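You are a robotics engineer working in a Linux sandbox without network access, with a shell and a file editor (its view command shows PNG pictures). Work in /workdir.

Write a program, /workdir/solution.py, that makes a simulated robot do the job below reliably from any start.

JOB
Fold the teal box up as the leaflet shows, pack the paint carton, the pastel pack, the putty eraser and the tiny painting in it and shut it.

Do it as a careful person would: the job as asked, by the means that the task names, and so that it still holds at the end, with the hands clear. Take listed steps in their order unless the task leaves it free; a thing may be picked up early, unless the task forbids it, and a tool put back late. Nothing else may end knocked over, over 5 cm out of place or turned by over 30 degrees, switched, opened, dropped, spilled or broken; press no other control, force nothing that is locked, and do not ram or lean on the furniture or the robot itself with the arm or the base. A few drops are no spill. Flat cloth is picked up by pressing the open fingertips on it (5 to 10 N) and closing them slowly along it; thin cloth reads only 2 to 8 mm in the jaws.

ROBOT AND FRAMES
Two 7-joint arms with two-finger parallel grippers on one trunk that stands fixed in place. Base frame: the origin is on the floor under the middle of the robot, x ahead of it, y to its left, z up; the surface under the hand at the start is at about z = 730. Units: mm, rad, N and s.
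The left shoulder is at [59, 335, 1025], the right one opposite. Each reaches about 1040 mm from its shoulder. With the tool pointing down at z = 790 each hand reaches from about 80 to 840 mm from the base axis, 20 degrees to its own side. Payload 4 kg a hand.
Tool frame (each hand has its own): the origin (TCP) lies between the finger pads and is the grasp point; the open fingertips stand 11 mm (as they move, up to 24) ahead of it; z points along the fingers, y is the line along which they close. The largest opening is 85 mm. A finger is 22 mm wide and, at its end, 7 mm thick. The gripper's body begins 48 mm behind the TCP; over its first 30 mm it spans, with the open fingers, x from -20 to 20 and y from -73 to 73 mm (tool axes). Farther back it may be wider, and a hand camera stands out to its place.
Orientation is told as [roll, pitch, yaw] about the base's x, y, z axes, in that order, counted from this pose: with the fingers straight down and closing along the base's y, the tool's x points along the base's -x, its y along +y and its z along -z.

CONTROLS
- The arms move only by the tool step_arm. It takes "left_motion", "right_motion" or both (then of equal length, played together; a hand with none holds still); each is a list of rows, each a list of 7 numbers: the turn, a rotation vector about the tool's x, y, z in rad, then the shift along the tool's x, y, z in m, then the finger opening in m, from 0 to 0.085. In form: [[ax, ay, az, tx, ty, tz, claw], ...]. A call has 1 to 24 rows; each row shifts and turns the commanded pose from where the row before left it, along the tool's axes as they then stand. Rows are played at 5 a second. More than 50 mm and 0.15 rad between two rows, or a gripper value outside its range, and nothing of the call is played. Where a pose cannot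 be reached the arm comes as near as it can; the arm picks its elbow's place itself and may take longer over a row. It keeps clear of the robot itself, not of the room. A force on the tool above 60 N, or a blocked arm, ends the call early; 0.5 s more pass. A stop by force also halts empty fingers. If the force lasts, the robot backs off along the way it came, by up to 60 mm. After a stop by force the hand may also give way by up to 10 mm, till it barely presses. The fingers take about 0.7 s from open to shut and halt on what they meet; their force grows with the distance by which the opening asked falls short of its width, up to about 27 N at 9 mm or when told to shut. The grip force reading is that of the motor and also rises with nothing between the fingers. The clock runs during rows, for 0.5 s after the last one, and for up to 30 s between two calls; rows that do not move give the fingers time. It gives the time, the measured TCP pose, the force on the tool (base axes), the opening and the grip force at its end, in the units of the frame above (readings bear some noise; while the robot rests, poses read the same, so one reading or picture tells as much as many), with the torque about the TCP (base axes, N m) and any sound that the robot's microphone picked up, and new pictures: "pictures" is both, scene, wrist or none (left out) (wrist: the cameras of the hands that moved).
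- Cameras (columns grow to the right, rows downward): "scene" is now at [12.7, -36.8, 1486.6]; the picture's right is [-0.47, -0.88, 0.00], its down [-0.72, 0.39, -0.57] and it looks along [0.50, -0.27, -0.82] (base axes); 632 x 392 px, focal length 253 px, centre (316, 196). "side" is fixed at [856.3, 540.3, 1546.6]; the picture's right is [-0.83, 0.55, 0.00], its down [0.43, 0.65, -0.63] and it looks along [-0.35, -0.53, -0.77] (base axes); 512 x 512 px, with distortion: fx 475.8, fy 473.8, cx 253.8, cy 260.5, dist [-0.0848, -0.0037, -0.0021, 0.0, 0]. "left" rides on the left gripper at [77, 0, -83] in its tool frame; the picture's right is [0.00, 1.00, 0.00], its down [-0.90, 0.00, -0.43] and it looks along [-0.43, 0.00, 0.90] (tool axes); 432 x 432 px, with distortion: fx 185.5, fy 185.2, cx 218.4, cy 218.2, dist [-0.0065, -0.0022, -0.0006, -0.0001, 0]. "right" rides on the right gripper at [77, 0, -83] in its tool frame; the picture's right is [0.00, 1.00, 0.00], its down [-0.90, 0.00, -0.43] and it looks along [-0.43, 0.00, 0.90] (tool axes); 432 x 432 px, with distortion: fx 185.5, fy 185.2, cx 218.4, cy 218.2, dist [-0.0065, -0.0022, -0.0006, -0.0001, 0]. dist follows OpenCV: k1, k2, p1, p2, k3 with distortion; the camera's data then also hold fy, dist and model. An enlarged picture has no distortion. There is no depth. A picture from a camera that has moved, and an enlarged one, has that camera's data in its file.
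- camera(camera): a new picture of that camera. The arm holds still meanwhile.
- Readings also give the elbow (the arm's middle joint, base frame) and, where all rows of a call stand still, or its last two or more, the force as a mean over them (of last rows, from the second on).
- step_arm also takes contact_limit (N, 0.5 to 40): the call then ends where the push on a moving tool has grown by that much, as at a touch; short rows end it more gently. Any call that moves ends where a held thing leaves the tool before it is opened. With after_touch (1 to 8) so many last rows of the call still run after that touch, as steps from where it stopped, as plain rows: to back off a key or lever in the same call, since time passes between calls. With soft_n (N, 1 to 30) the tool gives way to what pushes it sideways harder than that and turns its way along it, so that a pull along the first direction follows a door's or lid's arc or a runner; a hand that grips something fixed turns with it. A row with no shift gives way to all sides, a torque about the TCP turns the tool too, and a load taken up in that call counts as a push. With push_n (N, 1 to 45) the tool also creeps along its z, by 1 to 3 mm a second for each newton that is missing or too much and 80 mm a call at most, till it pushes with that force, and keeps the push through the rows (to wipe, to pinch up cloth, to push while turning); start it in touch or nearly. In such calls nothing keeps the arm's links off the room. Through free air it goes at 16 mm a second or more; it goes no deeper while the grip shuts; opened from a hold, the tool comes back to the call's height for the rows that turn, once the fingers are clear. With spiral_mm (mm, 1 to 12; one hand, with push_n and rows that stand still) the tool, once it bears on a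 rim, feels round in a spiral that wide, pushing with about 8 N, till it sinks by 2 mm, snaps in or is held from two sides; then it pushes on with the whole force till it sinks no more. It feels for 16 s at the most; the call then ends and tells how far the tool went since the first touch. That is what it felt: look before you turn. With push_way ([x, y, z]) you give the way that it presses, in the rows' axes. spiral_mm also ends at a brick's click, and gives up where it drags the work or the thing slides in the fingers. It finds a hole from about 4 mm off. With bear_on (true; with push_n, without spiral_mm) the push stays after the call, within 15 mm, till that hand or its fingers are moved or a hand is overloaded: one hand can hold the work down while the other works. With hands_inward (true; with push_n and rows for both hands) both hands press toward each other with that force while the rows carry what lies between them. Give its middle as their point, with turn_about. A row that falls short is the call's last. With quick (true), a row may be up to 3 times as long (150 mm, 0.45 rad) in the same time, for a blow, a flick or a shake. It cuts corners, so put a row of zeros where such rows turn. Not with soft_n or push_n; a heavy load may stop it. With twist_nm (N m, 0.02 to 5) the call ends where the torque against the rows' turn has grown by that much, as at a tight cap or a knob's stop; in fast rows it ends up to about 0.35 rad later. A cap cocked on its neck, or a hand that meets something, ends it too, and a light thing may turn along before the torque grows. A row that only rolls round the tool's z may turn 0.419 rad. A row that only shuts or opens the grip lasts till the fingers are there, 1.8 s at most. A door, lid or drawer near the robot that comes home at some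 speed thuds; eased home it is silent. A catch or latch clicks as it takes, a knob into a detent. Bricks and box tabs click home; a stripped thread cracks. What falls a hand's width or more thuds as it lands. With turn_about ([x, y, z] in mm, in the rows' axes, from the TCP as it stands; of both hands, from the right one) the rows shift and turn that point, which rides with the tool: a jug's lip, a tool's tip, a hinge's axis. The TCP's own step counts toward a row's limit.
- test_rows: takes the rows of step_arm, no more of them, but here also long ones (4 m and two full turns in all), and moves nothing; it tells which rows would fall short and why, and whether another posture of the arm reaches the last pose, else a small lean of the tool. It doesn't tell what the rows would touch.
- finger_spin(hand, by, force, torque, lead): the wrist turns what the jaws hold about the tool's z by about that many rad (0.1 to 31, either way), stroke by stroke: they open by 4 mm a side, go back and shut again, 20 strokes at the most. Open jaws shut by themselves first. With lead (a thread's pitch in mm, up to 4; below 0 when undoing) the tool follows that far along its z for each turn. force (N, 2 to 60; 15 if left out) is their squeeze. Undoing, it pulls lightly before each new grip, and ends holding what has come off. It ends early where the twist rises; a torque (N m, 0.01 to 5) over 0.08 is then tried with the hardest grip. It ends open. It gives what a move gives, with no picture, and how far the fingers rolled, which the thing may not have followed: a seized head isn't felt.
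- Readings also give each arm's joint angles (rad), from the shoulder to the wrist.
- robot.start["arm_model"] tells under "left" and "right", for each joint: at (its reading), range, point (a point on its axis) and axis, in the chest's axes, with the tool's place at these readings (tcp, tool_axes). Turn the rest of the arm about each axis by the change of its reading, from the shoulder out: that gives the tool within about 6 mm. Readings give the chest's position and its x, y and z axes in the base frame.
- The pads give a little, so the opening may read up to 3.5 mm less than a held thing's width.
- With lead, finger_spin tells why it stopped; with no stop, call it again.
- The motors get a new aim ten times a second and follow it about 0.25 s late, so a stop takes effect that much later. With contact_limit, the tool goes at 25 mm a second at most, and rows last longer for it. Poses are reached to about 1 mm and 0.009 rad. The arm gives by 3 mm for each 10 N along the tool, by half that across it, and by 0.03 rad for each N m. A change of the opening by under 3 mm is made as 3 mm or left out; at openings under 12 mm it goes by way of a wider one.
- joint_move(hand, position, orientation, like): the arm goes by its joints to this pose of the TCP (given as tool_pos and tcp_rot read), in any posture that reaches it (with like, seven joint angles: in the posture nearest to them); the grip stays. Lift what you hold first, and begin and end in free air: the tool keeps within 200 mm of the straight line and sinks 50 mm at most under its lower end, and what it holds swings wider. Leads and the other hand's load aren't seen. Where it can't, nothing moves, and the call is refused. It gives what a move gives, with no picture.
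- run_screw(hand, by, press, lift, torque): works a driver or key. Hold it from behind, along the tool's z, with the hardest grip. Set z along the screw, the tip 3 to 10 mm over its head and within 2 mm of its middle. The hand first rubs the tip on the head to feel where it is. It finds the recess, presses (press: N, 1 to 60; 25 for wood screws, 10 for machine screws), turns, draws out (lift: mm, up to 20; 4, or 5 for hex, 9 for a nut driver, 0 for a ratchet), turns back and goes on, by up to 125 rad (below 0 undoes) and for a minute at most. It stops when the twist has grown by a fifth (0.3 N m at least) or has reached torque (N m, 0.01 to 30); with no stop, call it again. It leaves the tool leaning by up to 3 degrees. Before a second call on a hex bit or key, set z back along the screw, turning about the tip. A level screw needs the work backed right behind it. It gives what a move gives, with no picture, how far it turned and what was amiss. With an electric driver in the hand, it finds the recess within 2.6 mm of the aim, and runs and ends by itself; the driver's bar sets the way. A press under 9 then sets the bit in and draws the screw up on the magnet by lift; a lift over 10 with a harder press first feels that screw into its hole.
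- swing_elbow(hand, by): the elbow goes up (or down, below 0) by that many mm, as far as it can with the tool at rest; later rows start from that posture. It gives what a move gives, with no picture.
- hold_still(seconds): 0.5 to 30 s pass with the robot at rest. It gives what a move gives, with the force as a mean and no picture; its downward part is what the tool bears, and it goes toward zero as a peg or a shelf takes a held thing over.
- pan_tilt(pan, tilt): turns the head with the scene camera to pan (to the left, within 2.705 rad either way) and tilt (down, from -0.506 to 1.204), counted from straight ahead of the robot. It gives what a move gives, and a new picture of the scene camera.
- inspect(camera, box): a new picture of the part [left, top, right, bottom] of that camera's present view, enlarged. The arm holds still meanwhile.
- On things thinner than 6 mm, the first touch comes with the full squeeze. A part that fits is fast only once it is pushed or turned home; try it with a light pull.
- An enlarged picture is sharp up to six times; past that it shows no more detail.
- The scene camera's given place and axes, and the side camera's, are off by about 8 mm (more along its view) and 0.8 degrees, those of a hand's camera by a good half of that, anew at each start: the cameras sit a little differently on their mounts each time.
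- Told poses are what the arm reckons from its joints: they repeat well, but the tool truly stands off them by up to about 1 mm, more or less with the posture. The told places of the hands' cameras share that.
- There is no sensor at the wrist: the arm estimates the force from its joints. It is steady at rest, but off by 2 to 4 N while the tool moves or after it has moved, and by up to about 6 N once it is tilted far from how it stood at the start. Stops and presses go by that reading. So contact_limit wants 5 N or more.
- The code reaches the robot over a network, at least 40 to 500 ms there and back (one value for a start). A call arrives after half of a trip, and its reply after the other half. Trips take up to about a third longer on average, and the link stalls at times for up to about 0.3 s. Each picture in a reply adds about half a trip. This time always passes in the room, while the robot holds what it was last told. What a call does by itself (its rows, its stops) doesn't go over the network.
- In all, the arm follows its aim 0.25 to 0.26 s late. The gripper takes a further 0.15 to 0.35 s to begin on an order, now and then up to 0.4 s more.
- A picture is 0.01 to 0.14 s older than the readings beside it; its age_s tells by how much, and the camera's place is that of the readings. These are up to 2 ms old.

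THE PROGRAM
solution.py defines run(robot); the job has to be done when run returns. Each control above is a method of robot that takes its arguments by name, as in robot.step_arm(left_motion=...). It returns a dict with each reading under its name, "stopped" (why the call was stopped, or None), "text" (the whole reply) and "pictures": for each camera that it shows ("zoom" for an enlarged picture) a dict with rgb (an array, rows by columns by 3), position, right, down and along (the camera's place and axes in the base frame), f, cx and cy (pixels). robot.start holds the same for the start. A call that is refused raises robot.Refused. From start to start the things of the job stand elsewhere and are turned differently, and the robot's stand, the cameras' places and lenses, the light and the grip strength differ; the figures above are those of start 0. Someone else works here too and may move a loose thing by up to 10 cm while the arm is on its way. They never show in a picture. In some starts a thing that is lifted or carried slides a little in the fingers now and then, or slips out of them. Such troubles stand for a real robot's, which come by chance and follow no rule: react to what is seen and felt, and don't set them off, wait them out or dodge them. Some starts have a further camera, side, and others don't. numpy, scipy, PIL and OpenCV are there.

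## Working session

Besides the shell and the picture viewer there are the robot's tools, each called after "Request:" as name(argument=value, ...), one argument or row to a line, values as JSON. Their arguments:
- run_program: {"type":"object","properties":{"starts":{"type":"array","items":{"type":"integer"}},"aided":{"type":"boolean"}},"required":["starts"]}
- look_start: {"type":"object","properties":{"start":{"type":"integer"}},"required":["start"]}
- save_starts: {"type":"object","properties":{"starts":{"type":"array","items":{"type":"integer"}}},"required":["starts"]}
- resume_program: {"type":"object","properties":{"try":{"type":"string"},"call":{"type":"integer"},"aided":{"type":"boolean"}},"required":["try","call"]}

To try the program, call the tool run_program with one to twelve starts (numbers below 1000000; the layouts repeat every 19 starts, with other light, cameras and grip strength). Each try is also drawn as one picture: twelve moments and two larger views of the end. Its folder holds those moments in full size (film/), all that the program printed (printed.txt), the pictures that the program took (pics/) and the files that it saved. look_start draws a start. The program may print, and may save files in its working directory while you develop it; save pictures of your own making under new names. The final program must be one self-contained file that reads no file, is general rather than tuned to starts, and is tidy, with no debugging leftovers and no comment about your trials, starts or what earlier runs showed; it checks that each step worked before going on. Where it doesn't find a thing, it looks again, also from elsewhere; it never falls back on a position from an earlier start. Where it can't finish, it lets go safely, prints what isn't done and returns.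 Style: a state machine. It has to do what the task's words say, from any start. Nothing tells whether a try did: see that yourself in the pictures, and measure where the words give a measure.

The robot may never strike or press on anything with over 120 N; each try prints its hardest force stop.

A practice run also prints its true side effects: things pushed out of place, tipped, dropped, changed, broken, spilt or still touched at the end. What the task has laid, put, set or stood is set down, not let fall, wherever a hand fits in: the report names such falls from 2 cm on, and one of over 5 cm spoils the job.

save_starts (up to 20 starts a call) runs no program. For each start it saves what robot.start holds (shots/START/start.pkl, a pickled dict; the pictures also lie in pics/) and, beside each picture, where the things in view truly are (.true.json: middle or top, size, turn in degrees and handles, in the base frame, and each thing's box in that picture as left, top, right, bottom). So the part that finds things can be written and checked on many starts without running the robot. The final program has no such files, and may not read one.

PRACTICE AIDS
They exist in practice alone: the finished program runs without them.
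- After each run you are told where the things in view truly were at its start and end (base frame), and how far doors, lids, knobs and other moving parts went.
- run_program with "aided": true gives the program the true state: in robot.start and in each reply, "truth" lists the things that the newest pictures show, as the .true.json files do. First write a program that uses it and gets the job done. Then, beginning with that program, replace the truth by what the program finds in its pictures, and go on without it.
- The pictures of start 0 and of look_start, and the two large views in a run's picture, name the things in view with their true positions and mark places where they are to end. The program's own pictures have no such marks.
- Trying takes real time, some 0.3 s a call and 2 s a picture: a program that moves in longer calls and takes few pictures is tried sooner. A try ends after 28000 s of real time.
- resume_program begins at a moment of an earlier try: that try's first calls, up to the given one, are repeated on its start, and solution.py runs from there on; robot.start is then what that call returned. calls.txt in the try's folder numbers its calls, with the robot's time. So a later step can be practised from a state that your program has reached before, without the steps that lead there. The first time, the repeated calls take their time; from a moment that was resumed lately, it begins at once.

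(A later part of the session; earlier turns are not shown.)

```bash
cd /workdir; cat src/d_room.py src/e_folder.py
```

```text
# ---------------------------------------------------------------- the room on the table

CELL = 5
CELLS = np.stack(np.meshgrid(np.arange(100.0, 1000, CELL), np.arange(-720, 680, CELL), 0,
                             indexing="ij"), axis=-1)[:, :, 0]
BLANK = np.vstack([EDGES.points[CUT][::3], GRID[on_blank(GRID)][::2]])
BLANK_MIDDLE = vec(0, 70, 0)
BULGES = [vec(x, y, 0) for x in range(-120, 121, 20) for y in range(-120, 121, 20)]

# How a hand leans while it presses the box down.
FROM_FRONT = turn(X, 25) @ down(90)
FROM_BACK = turn(X, -35) @ down(90)
FROM_CORNER = turn(X + Y, -25) @ down(45)

# Where the fingertips and the hands pass while they fold, in the box frame.
FINGER_ROOM = np.array([*((u, v, 0) for u in (-175, 175) for v in range(-130, 240, 20)),
                        *((u, v, 0) for u in range(-20, 70, 20) for v in (-215, 360))])
HAND_ROOM = np.array([*((u, v, 0) for u in (-200, 200) for v in range(-120, 60, 20)),
                      *((u, v, 0) for u in (-185, 185) for v in range(170, 260, 20)),
                      *((u, v, 0) for u in range(-90, 140, 20) for v in (-270, 420))])

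# Pairs of points on opposite edges of the blank, each with its way outward.
EDGE_PAIRS = [((vec(0, 322.3, 0), Y), (vec(0, -182.3, 0), -Y)),
              *(((vec(149.5, v, 0), X), (vec(-149.5, v, 0), -X)) for v in (60, -60)),
              ((vec(136.9, 220, 0), X), (vec(-136.9, 220, 0), -X))]
Contact = namedtuple("Contact", "point out axes")

# The middles and sizes of the walls of the open box; the last one takes in the lid.
WALLS = [(-101.5, 0, 3, 163), (101.5, 0, 3, 163), (0, -78, 203, 10), (0, 177, 203, 200)]
Grasp = namedtuple("Grasp", "side point axes")


def distance_from(frame, size, points):
    """How far points lie outside the footprint of a thing."""
    return np.max(np.abs(frame.from_base(points)[..., :2]) - np.array(size[:2]) / 2, axis=-1)


def contact_pose(hand, frame, contact, gap, height):
    """The pose that holds the shut fingertips at a gap from an edge of the blank."""
    axes = frame.axes.T @ leaned(hand, frame.tip(contact.point, contact.axes)).axes
    return frame.tip(contact.point + contact.out * (lead(axes, -contact.out) + gap)
                     + Z * (lead(axes, -Z) + height), axes)


class Room:
    """How far each place on the table is from what stands in the way."""

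    def __init__(self, views, box, things):
        cells = CELLS + Z * box.frame.origin[2]
        bare = np.max([view.at(view.wood, cells) for view in views], axis=0) > 0.6
        blank = on_blank(box.frame.from_base(cells.reshape(-1, 3))).reshape(bare.shape)
        free = ndimage.binary_closing(ndimage.binary_opening(bare, iterations=2) | blank,
                                      iterations=2)
        self.edge = CELLS[int(np.median(free.argmax(axis=0)[free.any(axis=0)])), 0, 0]
        free |= (CELLS[..., 0] > 150) & (CELLS[..., 0] < self.edge + 20)
        low = np.zeros_like(free)
        for name, frame in things.items():
            low |= distance_from(frame, THINGS[name].size, cells) < 25
        tall = ndimage.binary_opening(~free & ~low, iterations=2)
        self.from_any, self.from_tall = (
            CELL * (ndimage.distance_transform_edt(~x) - ndimage.distance_transform_edt(x))
            for x in (~free, tall))

    @staticmethod
    def crowding(distances, points, wanted):
        """By how much the nearest of the points lacks the wanted distance."""
        cells = (points - CELLS[0, 0])[..., 1::-1] / CELL
        return max(0, wanted - sample(distances, cells).min())

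    def hand_crowding(self, pose, wanted):
        return self.crowding(self.from_tall, pose.p + HAND_OUTLINE @ pose.axes.T, wanted)

    def work_place(self, height):
        """The place for the blank with the most room for folding, within both arms' reach."""
        def cost(frame):
            x, y, _ = frame.origin
            near_wing = frame.tip((-150, 205, 0), down(0))
            extremes = [(L, leaned(L, near_wing, frame.axes[:, 0])),
                        (L, frame.tip((163, 0, 0), down(90))),
                        (L, frame.tip((-35, -25, 110), FROM_CORNER)),
                        (R, frame.tip((131, -100, 0), down(90))),
                        (R, frame.tip((35, 215, 0), turn(X, 40) @ down(90)))]
            return (self.crowding(self.from_any, frame.to_base(np.vstack([BLANK, FINGER_ROOM])), 15)
                    + self.crowding(self.from_tall, frame.to_base(HAND_ROOM), 15)
                    + 3 * max(0, -min(reach_margin(*extreme) for extreme in extremes))
                    + 0.1 * max(0, -reach_margin(L, near_wing))
                    + 2 * max(0, self.edge + 115 - x) + 0.05 * max(0, self.edge + 170 - x)
                    + 0.03 * np.hypot(x - 475, y - 70) + 0.3 * abs(frame.yaw))

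        return min((Frame(x, y, yaw, height) for x in range(370, 600, 10)
                    for y in range(-20, 200, 10) for yaw in (-10, 0, 10)), key=cost)

    def way(self, start, goal):
        """Frames from one place of the blank to another, curving round what is in the way."""
        first, last = start.to_base(BLANK_MIDDLE), goal.to_base(BLANK_MIDDLE)

        def frames(bulge):
            for part in np.linspace(0, 1, 17):
                yaw = start.yaw + part * wrap(goal.yaw - start.yaw)
                middle = first + part * (last - first) + 4 * part * (1 - part) * bulge
                x, y, z = middle - turn(Z, yaw) @ BLANK_MIDDLE
                yield Frame(x, y, yaw, z)

        def cost(bulge):
            return np.linalg.norm(bulge) / 5 + sum(
                self.crowding(self.from_any, frame.to_base(BLANK), 20)
                + max(0, self.edge + 70 - frame.to_base(BLANK_MIDDLE)[0])
                for frame in frames(bulge))

        return list(frames(min(BULGES, key=cost)))

    def route(self, hand, start, goal):
        """Poses between two others that take a hand round what stands tall."""
        yaws = [hand_yaw(hand, pose.axes) for pose in (start, goal)]

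        def poses(bulge):
            for part in np.linspace(0, 1, 9)[1:-1]:
                yield Pose(start.p + part * (goal.p - start.p) + 4 * part * (1 - part) * bulge,
                           down(np.interp(part, [0, 1], yaws)), goal.width)

        def cost(bulge):
            return np.linalg.norm(bulge) / 5 + sum(self.hand_crowding(x, 15) for x in poses(bulge))

        return [leaned(hand, pose) for pose in poses(min(BULGES, key=cost))]

    def troubles(self, hand, contact, frames):
        """For each frame, by how much a hand at this contact lacks room or reach."""
        low, high = YAW_RANGE[hand]
        first = hand_yaw(hand, frames[0].axes @ contact.axes)
        for frame in frames:
            pose = contact_pose(hand, frame, contact, 10, 0)
            yaw = first + frame.yaw - frames[0].yaw
            yield max(self.crowding(self.from_any, pose.p[None], 16), self.hand_crowding(pose, 0),
                      -10 * reach_margin(hand, pose), 10 * (low - yaw), 10 * (yaw - high))

    def best_hold(self, frames):
        """The contacts of both hands that take the blank farthest, and the frames they serve."""
        holds = []
        for pair in EDGE_PAIRS:
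            for left, right in (pair, pair[::-1]):
                trouble = [max(0, 10 * (60 - (frame.axes @ (left[0] - right[0]))[1]))
                           for frame in frames]
                contacts = {}
                for hand, edge in ((L, left), (R, right)):
                    options = [Contact(*edge, down(yaw)) for yaw in (90, 180, 0, 270)]
                    troubles = [list(self.troubles(hand, x, frames)) for x in options]
                    best = np.argmin(np.sum(troubles, axis=1))
                    contacts[hand], trouble = options[best], np.maximum(trouble, troubles[best])
                holds.append((contacts, np.maximum.accumulate(trouble)))
        for tolerance in (1, 10, 25):
            contacts, trouble = max(holds, key=lambda hold: np.sum(hold[1] < tolerance))
            if trouble[4] < tolerance:
                return contacts, frames[:np.sum(trouble < tolerance)]
        raise GiveUp("there is no room to take hold of the blank")

    def best_grasp(self, name, things, box):
        """The way to take a thing that leaves the fingers most room among the others."""
        thing, frame = THINGS[name], things[name]
        obstacles = [(other, THINGS[key].size) for key, other in things.items() if key != name]
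        obstacles += [(box.frame.within(u, v, 0), size) for u, v, *size in WALLS]

        def cost(grasp):
            width = thing.size[grasp.side]
            pose = frame.tip(grasp.point, grasp.axes, width)
            fingers = pose.p + np.array([(x, sign * (width / 2 + y), 0) for x in (-11, 0, 11)
                                         for y in (8, 14, 20) for sign in (-1, 1)]) @ pose.axes.T
            gap = min(distance_from(*obstacle, fingers).min() for obstacle in obstacles)
            yaw = hand_yaw(R, pose.axes)
            return (3 * max(0, 5 - gap) + self.hand_crowding(pose, 15)
                    + 0.2 * np.linalg.norm(grasp.point) + 10 * max(0, abs(yaw - 180) - 155)
                    + 0.02 * abs(yaw - 135) + 25 * (grasp.side != thing.grip_side))

        return min((Grasp(side, offset * np.eye(3)[1 - side], down(90 - 90 * side + flip))
                    for side in (0, 1) for flip in (0, 180) for offset in range(-24, 25, 6)
                    if thing.size[side] <= 75 and abs(offset) <= thing.size[1 - side] / 2 - 15),
                   key=cost)


# ---------------------------------------------------------------- handling the card

def ray(angle):
    """A direction across the box, as (v, z): 0 points to the lid and 90 up."""
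    return vec(cos(angle), sin(angle))


def on_inner_wall(wall, top, inner, distance):
    """A point (v, z) on the outer face of the inner wall, for the angles of its three creases."""
    angles = 180 - np.cumsum([wall, top, inner])
    return (vec(-81.6, BOARD / 2) + 48.1 * ray(angles[0]) + 6.8 * ray(angles[1])
            + distance * ray(angles[2]) + BOARD / 2 * ray(angles[2] + 90))


def on_lid(wall, lid, distance):
    """A point (v, z) on the outer face of the lid, for the angles of its two creases."""
    return (vec(81.5, BOARD / 2) + 48.2 * ray(wall) + distance * ray(wall + lid)
            + BOARD / 2 * ray(wall + lid - 90))


class Folder:
    """The moves that hold, slide and bend the box, wherever it was last seen."""

    def __init__(self, rig, eyes):
        self.rig = rig
        self.eyes = eyes

    @property
    def frame(self):
        return self.eyes.box.frame

    def at(self, point, axes, width=0):
        return self.frame.tip(point, axes, width)

    def jaws(self, u, first, second, yaw):
        """The pose with the pads' ends at two points (v, z), the one with less v first."""
        dv, dz = second - first
        axes = turn(X, np.degrees(np.arctan2(dz, dv))) @ down(yaw)
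        return self.at((u, *(first + second) / 2), axes, np.hypot(dv, dz))

    def within_reach(self, hand, point, axes, limit=25):
        """The tool axes, leaned along the box if the point cannot be reached otherwise."""
        pose = leaned(hand, self.at(point, axes), self.frame.axes[:, 0], limit)
        return self.frame.axes.T @ pose.axes

    def travel(self, hand, pose, height=130):
        self.rig.travel(hand, pose, self.frame.origin[2] + height)

    def tip_height(self, hand):
        return self.rig.fingertips(hand)[2] - self.frame.origin[2]

    def follow(self, hand, path, corrections=2, **options):
        """Go along a path and make up at its end for what the arm gives under load."""
        self.rig.go(hand, *path, settle=2, **options)
        for _ in range(corrections):
            self.rig.shift(hand, np.clip(path[-1].p - self.rig.pose(hand).p, -5, 5), settle=2)

    def bear_down(self, hand, force):
        """Keep pressing straight down, giving way sideways so as not to drag the box.

        An outstretched arm may not manage the whole force; then it presses with less.
        """
        way = (self.rig.aim[hand].axes.T @ -Z).tolist()
        for push in range(force, force - 16, -5):
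            with suppress(Jam):
                self.rig.go(hand, self.rig.aim[hand], settle=10, push_n=push, push_way=way,
                            soft_n=3, bear_on=True)
                return
        raise Jam("the hand cannot bear down")

    def hold(self, hand, point, axes, width, force):
        """Press a flat panel on the table."""
        axes = self.within_reach(hand, (*point, 0), axes, 20)
        self.travel(hand, self.at((*point, BOARD + 2 + lead(axes, -Z)), axes, width))
        self.bear_down(hand, force)

    def ease_off(self, hand):
        self.rig.sync(hand)
        self.rig.shift(hand, Z * (0.5 * max(0, self.rig.force(hand)[2]) + 2), step=5, settle=0)

    def release(self, hand):
        """Ease a pressing hand off and raise it."""
        self.ease_off(hand)
        self.rig.shift(hand, 30 * Z)
        self.rig.sync(hand)

    def withdraw(self, hand):
        """Open fingers that pinch something, and draw the hand back along them."""
        rig = self.rig
        self.ease_off(hand)
        if rig.width(hand) > rig.aim[hand].width + 1.5:
            rig.grip(hand, 85 if rig.width(hand) < 20 else min(85, rig.width(hand) + 15), settle=6)
        back = -rig.aim[hand].axes[:, 2]
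        rig.shift(hand, 20 * back, step=4, settle=0)
        rig.shift(hand, back * np.clip((190 - self.tip_height(hand)) / max(back[2], 0.1), 0, 260))

    def slide(self, contacts, frames):
        """Take the flat blank between the hands by two opposite edges and slide it along."""
        def poses(stages):
            return {hand: [contact_pose(hand, frame, contact, gap, height)
                           for frame, gap, height in stages] for hand, contact in contacts.items()}

        start, end = frames[0], frames[-1]
        for hand, path in poses([(start, 10, 110)]).items():
            self.travel(hand, path[0], 180)
        self.rig.play(poses([(start, 10, 10)]))
        self.rig.play(poses([(start, 10, -1), (start, -3, -1)]), step=5, settle=2)
        self.rig.play(poses([(frame, -3, -1) for frame in frames[1:]]), step=10, settle=2)
        self.rig.play(poses([(end, 8, 0), (end, 8, 110)]))

    def lift(self, hand, name, axes, angle):
        """Raise a flat panel by the friction of a fingertip that pushes against its edge."""
        rig, out, length = self.rig, PANELS[name].out, span(name)
        crease = PANELS[name].hinge * (1, 1, 0) + out * lead(axes, -out)

        def at(distance, height):
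            return self.at(crease + out * distance + Z * height, axes)

        self.travel(hand, at(length + 5, lead(axes, -Z) + 5))
        rig.shift(hand, -9 * Z, settle=0, contact_limit=5)
        free, way = rig.force(hand), self.frame.axes @ out
        level = min(self.tip_height(hand), lead(axes, -Z)) - 1
        rig.go(hand, at(length + 5, level), at(length - 4, level), step=3)
        edge = rig.pose(hand).p
        for _ in range(8):
            push, weight = np.array([way, Z]) @ (rig.force(hand) - free)
            if push - 0.45 * max(weight, 0) > 17 or (edge - rig.pose(hand).p) @ way > 12:
                break
            rig.shift(hand, -way * np.clip((19.5 - push) / 2, 1, 4) + Z * np.clip(weight / 3, 0, 3))
        start = rig.aim[hand]
        radius = length - (rig.pose(hand).p - start.p) @ way
        rig.go(hand, *(start._replace(p=start.p + radius * (way * (cos(a) - 1) + Z * sin(a))
                                      + Z * min(a / 2, 4))
                       for a in (2, 4, 6, 9, 12, 16, *np.linspace(20, angle, 12))))
        top = length * sin(angle) + 8
        rig.go(hand, at(length * cos(angle) + 8, top), at(length + 6, top), step=10)

    def sweep(self, name, axes, first, last):
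        """Poses in which the shut fingers stand against the back of a panel as it turns."""
        panel, length = PANELS[name], span(name)
        fingers = FINGERS @ axes.T
        poses = []
        for angle in np.linspace(first, last, int(abs(last - first) / 8) + 2):
            overlap = np.interp(angle, [90, 140], [18, 13])
            edge = length * sin(angle) - BOARD / 2 * cos(angle)
            height = edge - overlap * (1 if angle < 90 else sin(angle))
            height = max(height, 1.5 + lead(axes, -Z))
            near = fingers[fingers[:, 2] + height <= max(edge, 2) + 0.5]
            distance = np.max(((height + near[:, 2]) * cos(angle) + BOARD / 2) / sin(angle)
                              - near @ panel.out)
            poses.append(self.at(panel.hinge + panel.out * distance + Z * height, axes))
        return poses

    def bend(self, hand, name, axes, first, last, seconds):
        """Push a raised panel on to an angle and keep it there while the crease sets."""
        path = self.sweep(name, axes, first, last)
        outside = path[0].p + 6 * self.frame.axes @ PANELS[name].out
        self.travel(hand, path[0]._replace(p=outside), 100)
        self.follow(hand, path, step=8)
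        self.rig.wait(seconds)
        self.rig.go(hand, *self.sweep(name, axes, last, min(75, last - 20)), step=10)
        self.rig.shift(hand, 50 * Z)

    def swing_ear(self, hand, name, axes, last):
        """Sweep an ear of a standing side inward and keep it there while the crease sets."""
        side, end = PANELS[PANELS[name].parent], PANELS[name]
        crease = side.hinge * (1, 0, 0) + end.hinge * (0, 1, 0) + 14 * Z
        fingers = FINGERS[FINGERS[:, 2] > -34] @ axes.T

        def at(angle, gap=0):
            along = end.out * cos(angle) - side.out * sin(angle)
            behind = end.out * sin(angle) + side.out * cos(angle)
            depth = fingers @ behind
            contact = np.average(fingers @ along, weights=np.exp((depth.min() - depth) / 1.5))
            return self.at(crease + along * (36 - contact)
                           + behind * (BOARD / 2 + gap - depth.min()), axes)

        first = min(-25, self.eyes.box.angles[name] - 10)
        self.travel(hand, at(first, 10), 100)
        self.follow(hand, [at(angle) for angle in np.linspace(first, last, 18)])
        self.rig.wait(12)
        self.rig.go(hand, *(at(angle) for angle in np.linspace(last, 70, 8)))
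        self.rig.shift(hand, 60 * Z)

    def pinch(self, hand, crease, outward, axes):
        """Take a half-raised panel by its faces just above its crease, and stand it upright."""
        def at(distance, height, width):
            return self.at((0, crease + outward * distance, height), axes, width)

        self.travel(hand, at(9, 70, 70), 100)
        self.rig.go(hand, at(9, 12, 70))
        self.rig.go(hand, at(2.5, 12, 40), at(0, 12, 15), at(0, 12, 0), settle=4)
        return self.rig.width(hand) > 1.5

    def raise_front(self):
        """Draw the front wall up by the inner wall."""
        def at(angle):
            lean = np.interp(angle, [30, 65], [0, 24])
            point = vec(-81.6, BOARD / 2) + 54.9 * ray(180 - angle) + 10.5 * ray(90 - lean)
            return self.at((0, *point), turn(X, -lean) @ down(180))

        if self.pinch(R, -136.5, -1, down(180)):
            self.rig.go(R, *(at(angle) for angle in range(5, 66, 5)), step=5)
            self.rig.wait(5)
        held = self.rig.width(R) > 1.5
        self.rig.grip(R, 50)
        self.rig.shift(R, 60 * Z)
        return held

    def roll_front(self):
        """Roll the inner wall over the ears between the jaws. True if they shut on both walls."""
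        u, across = 45, ray(30)
        path = []
        for wall, inner, width, gap in ((25, 48, 0.01, 22), (35, 48, 0.01, 14), (45, 48, 0.01, 10),
                                        (60, 52, 15, 7), (72, 62, 36, 5), (82, 72, 42, 2),
                                        (90, 82, 42, 0)):
            pad = on_inner_wall(wall, inner / 10, inner, 29) - gap * across
            path.append(self.jaws(u, pad - width * across, pad, 180))
        self.travel(R, path[0], 130)
        self.rig.go(R, *path[1:], step=6)
        path = []
        for total in range(95, 156, 10):
            outer = vec(-83.1, np.interp(total, [90, 115, 160], [43, 36, 20]))
            inner = min(total - 10, 100)
            path.append(self.jaws(u, outer, on_inner_wall(90, total - inner, inner, 32), 180))
        self.rig.go(R, *path, step=3, swing=2.3, settle=2)
        self.rig.go(R, self.at((u, -74, 14), down(180), 18), step=3, settle=2)
        self.rig.go(R, self.at((u, -78, 14), down(180)), settle=4)
        return self.rig.width(R) < 24

    def seat_front(self):
        """Press the wall top down while the other hand draws the tabs into their slots."""
        self.release(L)
        self.rig.go(L, self.at((-30, 50, 110), FROM_BACK))
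        self.rig.go(L, *(self.at(point, FROM_CORNER)
                         for point in ((-35, -25, 110), (-45, -81.5, 85), (-45, -81.5, 64))))
        self.rig.shift(L, -14 * Z, settle=0, contact_limit=5)
        self.bear_down(L, 42)
        self.rig.shift(R, -7.5 * Z, step=1.5)
        self.rig.wait(12)
        self.rig.sync(R)
        self.rig.grip(R, 30, settle=10)
        self.rig.shift(R, 70 * Z)
        self.release(L)

    def press_front(self, u):
        """Press the top of the locked front wall level."""
        self.travel(R, self.at((u, -78, 62), down(90)), 110)
        self.rig.shift(R, -14 * Z, settle=0, contact_limit=5)
        self.bear_down(R, 44)
        self.rig.wait(10)
        self.release(R)

    def raise_back(self):
        """Draw the lid and the back wall up by the flap."""
        def at(angle, pull):
            lean = np.interp(angle, [30, 62], [0, 25])
            point = vec(81.5, BOARD / 2) + (200.6 + pull) * ray(angle) + 10.5 * ray(90 + lean)
            return self.at((0, *point), turn(X, lean) @ down(0))

        if self.pinch(L, 282.1, 1, down(0)):
            self.rig.go(L, *(at(angle, min(3, angle / 5)) for angle in range(2, 63, 4)), step=12)
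            self.rig.go(L, *(at(angle, 0) for angle in range(55, 29, -5)), step=12)
        self.rig.grip(L, 60)
        self.rig.shift(L, 50 * Z)

    def behind_lid(self, point):
        return self.at((0, *(point - 7 * ray(120))), turn(X, -60) @ down(180))

    def push_back(self):
        """Reach under the raised lid and push the back wall upright, close to its top."""
        crease = vec(81.5, BOARD / 2)
        self.travel(L, self.at((0, 340, 170), turn(X, -25) @ down(180)), 260)
        self.rig.go(L, self.behind_lid(crease + 250 * ray(20)))
        self.rig.go(L, *(self.behind_lid(crease + 180 * ray(angle))
                         for angle in (20, 30, 38, 46, 54, 62)), step=15)
        self.rig.go(L, *(self.behind_lid(on_lid(wall, 15, distance))
                         for wall, distance in ((55, 100), (65, 65), (78, 35), (90, 15))), step=10)

    def leave_back(self):
        self.rig.go(L, *map(self.behind_lid, (on_lid(65, 15, 40), vec(200, 90), vec(290, 110))),
                    self.at((0, 340, 150), turn(X, -35) @ down(180)), step=15)

    def back_front(self):
        """Stand the fingers before the front wall, so that the box cannot slide off."""
        self.travel(R, self.at((0, -110, 38), FROM_FRONT), 100)
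        self.rig.go(R, self.at((0, -93, 38), FROM_FRONT), step=8)

    def leave_front(self):
        self.rig.go(R, self.at((0, -103, 38), FROM_FRONT), step=1.5)
        self.rig.go(R, self.at((0, -135, 45), FROM_FRONT))

    def lid_jaws(self, angle, distance, height):
        """One pad behind the upright back wall and the other on the lid."""
        return self.jaws(0, on_lid(90, angle, distance), vec(84, height), 180)

    def roll_lid(self):
        """Tip the lid forward between the jaws until its flap hangs over the front wall."""
        stages = ((25, 42, 38), (40, 41, 36), (50, 40, 36), (60, 40, 38), (66, 60, 40), (70, 75, 40))
        self.follow(L, [self.lid_jaws(*stage) for stage in stages], 1, step=4, swing=3)

    def tuck_flap(self):
        """Push the flap in behind the front wall and roll the lid down with it."""
        crease = vec(81.5, 49.6) + 152.4 * ray(160)
        path = []
        for angle in range(40, 101, 10):
            v, z = crease + 40 * ray(160 + angle) + BOARD / 2 * ray(70 + angle)
            path.append(self.at((0, v - 11, max(53, z - 8)), down(90)))
        self.follow(L, [self.lid_jaws(70, 75, 40)], 1)
        self.rig.go(R, self.at((0, -135, 78), down(90)))
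        self.follow(R, [*path, self.at((0, -81.5, 53), down(90))], 1, step=4)
        for angle in (76, 82, 86, 90):
            self.rig.go(L, self.lid_jaws(angle, 74, 38), step=3, settle=2)
        self.rig.go(R, self.at((0, -92, 55), down(90)), step=2)

    def press_lid(self):
        self.travel(R, self.at((0, -55, 70), down(90)), 115)
        self.rig.go(R, self.at((0, -55, 49), down(90)), step=5, settle=2)
        self.rig.wait(8)
        self.rig.shift(L, self.frame.axes @ vec(0, 20, 60))
        self.rig.shift(R, 60 * Z)
```

```bash
cd /workdir; cat src/e_packer.py src/f_job.py
```

```text
# ---------------------------------------------------------------- handling the things

OVER_THINGS = 35
OVER_WALLS = 68
OVER_ALL = 280


class Packer:
    """The moves of the right hand that take a thing up and set it down."""

    def __init__(self, rig, eyes):
        self.rig = rig
        self.eyes = eyes
        self.name = None
        self.side = None
        self.held = None

    @property
    def width(self):
        return THINGS[self.name].size[self.side]

    def hover(self, name, grasp):
        """Look at a thing from just above it."""
        frame = self.eyes.things[name]
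        pose = frame.tip(grasp.point + 100 * Z, grasp.axes, 85)
        far = np.linalg.norm((pose.p - self.rig.aim[R].p)[:2]) > 150
        self.rig.travel(R, leaned(R, pose), frame.origin[2] + far * OVER_ALL)
        return self.eyes.view(R)

    def take(self, name, grasp):
        """Close the fingers on a thing. False if they did not get it."""
        rig, frame = self.rig, self.eyes.things[name]
        self.name, self.side = name, grasp.side
        pose = leaned(R, frame.tip(grasp.point + 6 * Z, grasp.axes, self.width), limit=8)
        rig.travel(R, Pose(pose.p + 55 * Z, pose.axes, min(85, self.width + 16)),
                   frame.origin[2] + 100)
        if rig.shift(R, -55 * Z, settle=1, contact_limit=8):
            rig.shift(R, 3 * Z)
        rig.grip(R, self.width - 18, settle=4)
        if not -11 < rig.width(R) - self.width < 4:
            self.leave()
            return False
        aim = rig.aim[R]
        self.held = Pose(frame.from_base(aim.p), frame.axes.T @ aim.axes, aim.width)
        rig.carrying = True
        return True

    def carry(self, place):
        """Bring the thing over a place before the box: low, unless it has walls to clear."""
        _, v, z = self.eyes.box.frame.from_base(self.carried().origin)
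        height = OVER_THINGS if v < -140 else OVER_WALLS
        self.rig.shift(R, (height - z) * Z, step=15)
        goal = self.over(place, height)
        self.rig.go(R, *self.eyes.room.route(R, self.rig.aim[R], goal), goal, settle=2)

    def leave(self):
        self.rig.carrying = False
        self.rig.grip(R, min(85, self.width + 10), settle=4)
        self.rig.shift(R, 90 * Z, step=15)

    def carried(self):
        """Where the thing in the hand is."""
        pose = self.rig.pose(R)
        axes = pose.axes @ self.held.axes.T
        x, y, z = pose.p - axes @ self.held.p
        return Frame(x, y, np.degrees(np.arctan2(axes[1, 0], axes[0, 0])), z)

    def under_hand(self):
        """Where the thing would lie had it dropped straight down."""
        frame = self.carried()
        return Frame(*frame.origin[:2], frame.yaw, self.eyes.box.frame.origin[2])

    def over(self, place, height):
        """The pose that holds the thing above a place, whichever way round suits the wrist."""
        poses = [Pose(frame.to_base(self.held.p + height * Z), frame.axes @ self.held.axes,
                      self.held.width) for frame in (place, place.moved(dyaw=180))]
        return min(poses, key=lambda pose: abs(hand_yaw(R, pose.axes) - 135))

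    def check_grip(self):
        """See how far the thing lies off the middle of the fingers, and allow for it."""
        expected = self.carried()
        seen, fit = fit_thing(self.eyes.view(R), THINGS[self.name], expected, 0)
        offset = expected.from_base(seen.origin)
        if fit > 0.25 and abs(offset[self.side]) < 7:
            self.held = self.held._replace(p=self.held.p - offset * np.eye(3)[1 - self.side])

    def set_down(self, place):
        """Lower the thing until it bears. False, and still holding it, if it is caught high."""
        rig = self.rig
        if not rig.go(R, self.over(place, 30), step=5, settle=0, contact_limit=8):
            lowest = self.over(place, 0)
            tips = lowest.p[2] + lowest.axes[2, 2] * tip_length(self.width)
            rig.go(R, self.over(place, place.origin[2] + BOARD - tips), step=3, contact_limit=6)
        if self.carried().origin[2] - place.origin[2] > 17:
            rig.go(R, self.over(place, OVER_WALLS), step=15)
            return False
        self.eyes.things[self.name] = place
        self.leave()
        return True


# ---------------------------------------------------------------- the job

TABLE_HEIGHT = 730
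HOME_POSTURE = {L: (-0.15, 0.31, -0.54, 1.42, 0.16, 1.45, 1.18),
                R: (0.78, 0.33, 0.86, 1.48, -0.27, 1.42, -1.5)}
FRONT_POSTURE = (0.92, 0.65, 0.6, 1.7, -0.55, 1.0, -0.04)
SEARCH_POINTS = (vec(560, -150, 1000), vec(650, -360, 990), vec(430, -330, 990))
ABOVE_BOX = (R, 0, -30)
MOST_VISITS = {"survey": 5, "place": 8, "sides": 12, "front_ears": 12, "front_wall": 9,
               "roll": 4, "tabs": 6, "back_ears": 7, "wings": 12, "flap": 6, "back_wall": 5,
               "pack": 30, "search": 8, "pick": 40, "put": 25, "shut": 4, "recover": 10}
RESTART = {"roll": "tabs", "pick": "pack", "put": "pack"}
KEPT_SHARE = 0.645
UPRIGHT = 76
RAISED = {"back wall": (0, 90), "lid": (0, 40)}
LOCKED_FRONT = dict.fromkeys(("left side", "right side", "left front ear", "right front ear",
                              "front wall", "wall top", "inner wall"), 89.5)
SPRUNG_FRONT = {"front wall": 52, "wall top": 40, "inner wall": 68}


class Eyes:
    """What the wrist cameras have made out so far."""

    def __init__(self, rig):
        self.rig = rig
        self.mounts = {L: np.zeros(6), R: np.zeros(6)}
        self.casts = {L: np.zeros(2), R: np.zeros(2)}
        self.box = Box(Frame(470, 30, 0, TABLE_HEIGHT))
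        self.things = {}
        self.room = None

    def view(self, hand):
        return View(self.rig.picture(hand), self.rig.pose(hand), self.mounts[hand],
                    self.casts[hand])

    def assume(self, angles):
        self.box = self.box.bent(angles)

    def calibrate(self, views, box):
        """Fit the blank and, afresh, the way the cameras sit. Returns how well it fits."""
        for mount in self.mounts.values():
            mount[:] = 0
        self.box, share = fit_frame(views, box, list(self.mounts.values()))
        return share

    def find_blank(self, views):
        """Find the flat blank, whichever way it is turned. Returns how well it fits."""
        height = self.box.frame.origin[2]
        guesses = [search_box(views, Box(Frame(470, 30, yaw, height)), 200, 40)
                   for yaw in (0, 90, 180, 270)]
        return self.calibrate(views, max(guesses, key=lambda box: self.calibrate(views, box)))

    def track(self, view, unknown=()):
        """Update the place of the box. False if the picture does not show it plainly."""
        def fits(box):
            return [fit_frame([view], box, unknown=names) for names in {(), tuple(unknown)}]

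        options = fits(self.box)
        if max(share for _, share in options) < 0.7:
            options += fits(search_box([view], self.box, 120, 30))
        box, share = max(options, key=lambda fit: fit[1])
        if share > 0.5:
            self.box = box
        return share > 0.5

    def measure(self, view, name, low, high):
        self.assume({name: measure_crease(view, self.box, name, low, high)})

    def spot(self, views, name, least):
        """Look for a thing all over the table. True if it fits somewhere at least that well."""
        cells = CELLS + Z * self.box.frame.origin[2]
        frame, fit = max((find_thing(view, THINGS[name], cells) for view in views),
                         key=lambda found: found[1])
        if fit > least:
            self.things[name] = frame
        return fit > least

    def slot(self, name):
        return self.box.frame.within(*THINGS[name].slot)

    def spare_place(self, name):
        """A place before the box, as far from the other things as may be."""
        places = [self.box.frame.within(u, -160, THINGS[name].slot[2]) for u in (0, -50, 50)]
        gaps = [min([110, *(distance_from(frame, THINGS[other].size, place.origin)
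                            for other, frame in self.things.items())]) for place in places]
        return places[np.argmax(gaps)]

    def off_slot(self, view, name):
        """How far a thing sticks out of its slot."""
        thing, slot = THINGS[name], self.slot(name)
        frame, fit = fit_thing(view, thing, slot)
        if fit < 0.25:
            return np.inf
        self.things[name] = frame
        return distance_from(slot, thing.size, frame.to_base(rim(thing.size)[0])).max()


class Job:
    """The states of the job. Each does one step, looks at the result and names the next state."""

    def __init__(self, robot):
        self.rig = Rig(robot)
        self.eyes = Eyes(self.rig)
        self.folder = Folder(self.rig, self.eyes)
        self.packer = Packer(self.rig, self.eyes)
        self.visits = Counter()
        self.interrupted = None
        self.holding = None
        self.viewpoint = None
        self.moving = {}
        self.bend_to = {}
        self.packed = []
        self.slack = Counter()

    @property
    def angles(self):
        return self.eyes.box.angles

    def step(self, state):
        """Carry out a state and return the next one."""
        self.visits[state] += 1
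        if self.visits[state] > MOST_VISITS[state]:
            raise GiveUp(f"the step '{state}' keeps failing")
        try:
            return getattr(self, state)()
        except Slip:
            self.eyes.things[self.packer.name] = self.packer.under_hand()
            return "pack"
        except (Jam, self.rig.robot.Refused):
            if state != "recover":
                self.interrupted = state
            return "recover"

    def recover(self):
        """After a move that was stopped, take the hands off and see how the box stands."""
        if self.rig.carrying:
            return "put"
        self.hands_off()
        if self.viewpoint is None:
            return "survey"
        self.go_home()
        self.look()
        return RESTART.get(self.interrupted, self.interrupted)

    def hands_off(self):
        """Set down what is carried and draw both hands back, the one that holds the box last."""
        if self.rig.carrying:
            with suppress(Jam, Slip, self.rig.robot.Refused):
                self.rig.shift(R, -120 * Z, step=5, contact_limit=6)
            self.rig.carrying = False
        order = (R, L) if self.holding and self.holding[0] == L else (L, R)
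        self.holding = None
        for hand in order:
            with suppress(Jam, self.rig.robot.Refused):
                self.folder.withdraw(hand)

    def go_home(self):
        """Bring both arms into their plain postures, high over the table."""
        rig, high = self.rig, self.eyes.box.frame.origin[2] + 350
        for hand in (L, R):
            with suppress(Jam):
                rig.shift(hand, (high - rig.aim[hand].p[2]) * Z)
            rig.grip(hand, 85, settle=0)
        for hand, y in ((R, -290), (L, 300)):
            rig.take_posture(hand, Pose(vec(470, y, high), down(90), 85), HOME_POSTURE[hand])

    def look(self, viewpoint=None):
        """Find the box from a hand above it, and measure the creases that were being moved."""
        self.viewpoint = hand, u, v = viewpoint or self.viewpoint
        yaw, way = (0, 1) if hand == L else (180, -1)
        for aside, height in ((0, 235), (50, 290), (110, 320)):
            pose = self.folder.at((u + 57 * way, v + aside * way, height), down(yaw), 85)
            far = np.linalg.norm((self.rig.aim[hand].p - self.eyes.box.frame.origin)[:2]) > 300
            self.folder.travel(hand, leaned(hand, pose), OVER_ALL if far else 180)
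            view = self.eyes.view(hand)
            if self.eyes.track(view, self.moving):
                for name, limits in self.moving.items():
                    self.eyes.measure(view, name, *limits)
                self.moving = {}
                return view
        raise GiveUp("the box cannot be made out")

    def park(self, hand):
        """Take a hand out of the other one's way."""
        offset, yaw = ((0, 400, 270), 45) if hand == L else ((0, -270, 210), 90)
        pose = Pose(self.eyes.box.frame.origin + offset, down(yaw), 85)
        self.folder.travel(hand, leaned(hand, pose), 130)

    def hold(self, hand, point, width, force, seen_from):
        """Have one hand hold the box down at a point, and the other see where it then lies."""
        if self.holding != (hand, point):
            self.let_go()
            self.park(hand)
            self.look((R if hand == L else L, 0, seen_from))
            self.holding = (hand, point)
            self.folder.hold(hand, point, FROM_FRONT if hand == R else FROM_BACK, width, force)
            self.look()

    def let_go(self):
        if self.holding:
            hand, self.holding = self.holding[0], None
            self.folder.release(hand)
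            self.park(hand)

    def overbend(self, name, first, most):
        """How far to bend a crease: the farther, the more it sprang back the last time."""
        if name in self.bend_to and self.angles[name] > 55:
            first = self.bend_to[name] + (92 - self.angles[name]) / KEPT_SHARE
        self.bend_to[name] = min(first, most)
        return self.bend_to[name]

    def survey(self):
        """Find the blank, feel the table's height, calibrate the cameras and map the table."""
        rig, eyes = self.rig, self.eyes
        x = 470 + (0, 60, -50)[(self.visits["survey"] - 1) % 3]
        high = eyes.box.frame.origin[2] + 350

        def over(y, lean=0):
            return Pose(vec(x, y, high), turn(X, lean) @ down(90), 85)

        self.go_home()
        views = []
        for left, right in ((over(420), over(-320, -10)), (over(230), over(-50))):
            rig.play({L: [left], R: [right]}, settle=2)
            views += [eyes.view(L), eyes.view(R)]
        rig.go(R, over(-290))
        if eyes.find_blank(views) < 0.6:
            return "survey"

        self.folder.travel(L, self.folder.at((0, 40, 25), down(90)), 200)
        if not rig.shift(L, -50 * Z, settle=0, contact_limit=5):
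            return "survey"
        x0, y0, _ = eyes.box.frame.origin
        eyes.box = Box(Frame(x0, y0, eyes.box.frame.yaw, rig.fingertips(L)[2] - BOARD))

        middle = eyes.box.frame.to_base(BLANK_MIDDLE)
        for hand, rest, stations in ((L, 380, ((90, 200), (0, 270), (180, 310))),
                                     (R, -290, ((90, 200), (180, 310), (270, 270)))):
            target = middle + Y * np.sign(rest) * 50
            for yaw, height in stations:
                pose = Pose(target + Z * height - 65 * down(yaw)[:, 0], down(yaw), 85)
                rig.travel(hand, leaned(hand, pose), middle[2] + 240)
                views.append(eyes.view(hand))
            rig.travel(hand, over(rest), middle[2] + 240)
        if eyes.calibrate(views, eyes.box) < 0.7:
            return "survey"
        for name in THINGS:
            eyes.spot(views[1:4:2], name, 0.2)
        eyes.room = Room(views, eyes.box, eyes.things)
        return "place"

    def place(self):
        """Slide the blank to where there is room to fold it."""
        room, frame = self.eyes.room, self.eyes.box.frame
        goal = room.work_place(frame.origin[2])
        if np.linalg.norm(goal.origin - frame.origin) < 8 and abs(wrap(goal.yaw - frame.yaw)) < 2:
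            return "sides"
        contacts, frames = room.best_hold(room.way(frame, goal))
        self.folder.slide(contacts, frames)
        self.eyes.box = self.eyes.box.placed(frames[-1])
        self.rig.travel(R, Pose(vec(470, -290, frame.origin[2] + 250), down(90), 85), 0)
        middle = frames[-1].to_base(BLANK_MIDDLE)
        self.rig.travel(L, leaned(L, Pose(middle + vec(0, 65, 300), down(90), 85)), 0)
        return "place" if self.eyes.track(self.eyes.view(L)) else "survey"

    def fold_flat(self, name, first, most, force):
        """Raise a side or a wing off the table or, if it is raised, bend it on."""
        panel, folder = PANELS[name], self.folder
        far = panel.out[0] > 0
        self.hold(R, (-55 if far else 35, panel.hinge[1]), 50, force, panel.hinge[1] + 80)
        start = panel.hinge + panel.out * (span(name) + 17)
        axes = folder.within_reach(L, start, down(90 if far else 0))
        if self.angles[name] < 20:
            self.moving = {name: (0, 70)}
            folder.lift(L, name, axes, 75)
        else:
            ears = [key for key, other in PANELS.items() if other.parent == name]
            self.moving = {name: (0, 115), **dict.fromkeys(ears, (-40, 0))}
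            folder.bend(L, name, axes, self.angles[name] - 12, self.overbend(name, first, most), 12)
        self.look()

    def sides(self):
        for name in ("right side", "left side"):
            if self.angles[name] < 78:
                self.fold_flat(name, 147, 156, 42)
                return "sides"
        return "front_ears"

    def front_ears(self):
        self.hold(L, (0, 50), 85, 40, 0)
        for side, ear in (("right side", "right front ear"), ("left side", "left front ear")):
            if self.angles[ear] > 78 and self.angles[side] > 79:
                continue
            axes = self.folder.within_reach(R, 1.5 * PANELS[side].hinge + 40 * Z, down(90))
            if self.angles[ear] <= 78:
                self.moving = {side: (50, 110), ear: (-40, 120)}
                self.folder.swing_ear(R, ear, down(90), self.overbend(ear, 152, 165))
                self.eyes.assume({ear: 86})
                self.look()
            # The swing of the ear forces its side outward.
            if self.angles[side] < 84:
                self.moving = {side: (50, 110)}
                self.folder.bend(R, side, axes, 55, 95, 5)
                self.look()
            return "front_ears"
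        return "front_wall"

    def face_front(self):
        """Hold the box with the left hand and bring the right one before it, elbow inward."""
        self.hold(L, (0, 50), 85, 40, 0)
        ready = self.folder.at((0, -190, 130), down(180))
        self.folder.travel(R, ready)
        self.rig.take_posture(R, ready, FRONT_POSTURE)

    def front_wall(self):
        """Raise the inner wall off the table, and draw the front wall up by it."""
        if self.angles["front wall"] >= 20:
            return "roll"
        self.face_front()
        if self.angles["inner wall"] < 25:
            self.moving = {"inner wall": (0, 100)}
            self.folder.lift(R, "inner wall", down(180), 95)
        else:
            self.moving = {"front wall": (0, 60), "inner wall": (0, 90)}
            if self.folder.raise_front():
                self.moving["front wall"] = (22, 60)
        self.look()
        return "front_wall"

    def roll(self):
        """Roll the front wall over the ears and bring its tabs into their slots."""
        self.face_front()
        self.moving = {"front wall": (22, 95)}
        self.rig.clicks = 0
        if self.folder.roll_front():
            self.folder.seat_front()
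            self.holding = None
            self.park(L)
        else:
            self.folder.withdraw(R)
        return "tabs"

    def front_locked(self):
        """See whether the front wall stands by itself."""
        self.eyes.assume(LOCKED_FRONT)
        self.moving = {"front wall": (22, 95)}
        self.look()
        locked = self.angles["front wall"] > UPRIGHT
        self.eyes.assume(LOCKED_FRONT if locked else SPRUNG_FRONT)
        return locked

    def tabs(self):
        """Press the wall top level, and over each tab too unless both were heard to click."""
        if not self.front_locked():
            return "roll"
        for u in (0,) if self.rig.clicks >= 2 else (-57, 57, 0):
            self.folder.press_front(u)
        return "back_ears" if self.front_locked() else "roll"

    def back_ears(self):
        self.hold(R, (0, -25), 85, 40, 150)
        for name in ("right back ear", "left back ear"):
            if self.angles[name] < 75:
                self.moving = {name: (-40, 120)}
                axes = self.folder.within_reach(L, (-130, 115, 14), down(0))
                self.folder.swing_ear(L, name, axes, self.overbend(name, 152, 165))
                self.look()
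                return "back_ears"
        return "wings"

    def wings(self):
        for name in ("right wing", "left wing"):
            if self.angles[name] < 86:
                self.fold_flat(name, 158, 168, 34)
                return "wings"
        return "flap"

    def flap(self):
        if self.angles["flap"] > 30:
            return "back_wall"
        self.hold(R, (0, 215), 70, 34, 295)
        self.moving = {"flap": (0, 90)}
        self.folder.lift(L, "flap", down(0), 90)
        self.look()
        return "flap"

    def back_wall(self):
        if self.angles["back wall"] > 25:
            return "pack"
        self.hold(R, (0, -25), 85, 30, 150)
        self.moving, self.viewpoint = RAISED, ABOVE_BOX
        self.folder.raise_back()
        self.folder.push_back()
        self.rig.wait(10)
        self.folder.leave_back()
        self.eyes.assume({"back wall": 40, "lid": 15})
        self.park(L)
        self.let_go()
        self.look()
        return "back_wall"

    def waiting(self):
        return [name for name in THINGS if name not in self.packed]

    def pack(self):
        """See which of the things that were set down lie where they should."""
        self.moving = RAISED
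        view = self.look(ABOVE_BOX)
        self.packed = [name for name in self.packed
                       if self.eyes.off_slot(view, name) < self.slack[name]]
        return "pick" if self.waiting() else "shut"

    def search(self):
        """Look for the next thing from several places over the table and the box."""
        eyes, views = self.eyes, []
        aside = vec(*(40 * ray(110 * self.visits["search"])), 0)
        for point in (eyes.box.frame.to_base((57, -30, 235)), *SEARCH_POINTS):
            self.rig.travel(R, leaned(R, Pose(point + aside, down(180), 85)), point[2])
            views.append(eyes.view(R))
        return "pick" if eyes.spot(views, self.waiting()[0], 0.2) else "search"

    def pick(self):
        eyes, (name, *others) = self.eyes, self.waiting()
        if name not in eyes.things:
            return "search"
        view = self.packer.hover(name, eyes.room.best_grasp(name, eyes.things, eyes.box))
        expected = eyes.things.pop(name)
        for other in others:
            eyes.spot([view], other, 0.65)
        if not eyes.spot([view], name, 0.5):
            return "search"
        if np.linalg.norm(eyes.things[name].origin - expected.origin) > 25:
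            return "pick"
        grasp = eyes.room.best_grasp(name, eyes.things, eyes.box)
        return "put" if self.packer.take(name, grasp) else "pack"

    def put(self):
        """Set the thing in its slot or, held the wrong way or finding no room, before the box."""
        eyes, packer, name = self.eyes, self.packer, self.packer.name
        eyes.things.pop(name, None)
        slot, spare = eyes.slot(name), eyes.spare_place(name)
        packer.carry(spare)
        if packer.side == THINGS[name].grip_side:
            packer.check_grip()
            self.rig.go(R, *(packer.over(x, OVER_WALLS) for x in (spare, slot)), step=25, settle=2)
            if packer.set_down(slot):
                self.packed.append(name)
                self.slack[name] += 10
                return "pack"
            packer.carry(spare)
        return "pack" if packer.set_down(spare) else "put"

    def shut(self):
        folder = self.folder
        self.moving = {"back wall": (20, 92), "lid": (0, 95)}
        folder.back_front()
        folder.push_back()
        folder.roll_lid()
        folder.leave_front()
        self.eyes.assume({"back wall": 90, "lid": 68})
        self.moving = {"lid": (40, 90)}
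        self.look((R, 0, -150))
        self.moving = {"back wall": (20, 92), "lid": (0, 95)}
        folder.tuck_flap()
        folder.press_lid()
        self.park(L)
        self.eyes.assume({"back wall": 88, "lid": 92, "flap": 86})
        self.moving = {"lid": (0, 95)}
        self.look((R, 150, 0))
        self.park(R)
        return "done" if self.angles["lid"] > 85 else "shut"

    def undone(self):
        steps = [] if self.visits["pack"] else ["folding the box"]
        return [*steps, *("packing the " + name for name in self.waiting()), "shutting the box"]


def run(robot):
    job = Job(robot)
    state = "survey"
    try:
        while state != "done":
            state = job.step(state)
    except GiveUp as reason:
        job.hands_off()
        print(f"Stopped because {reason}. Not done: {', '.join(job.undone())}.")
```

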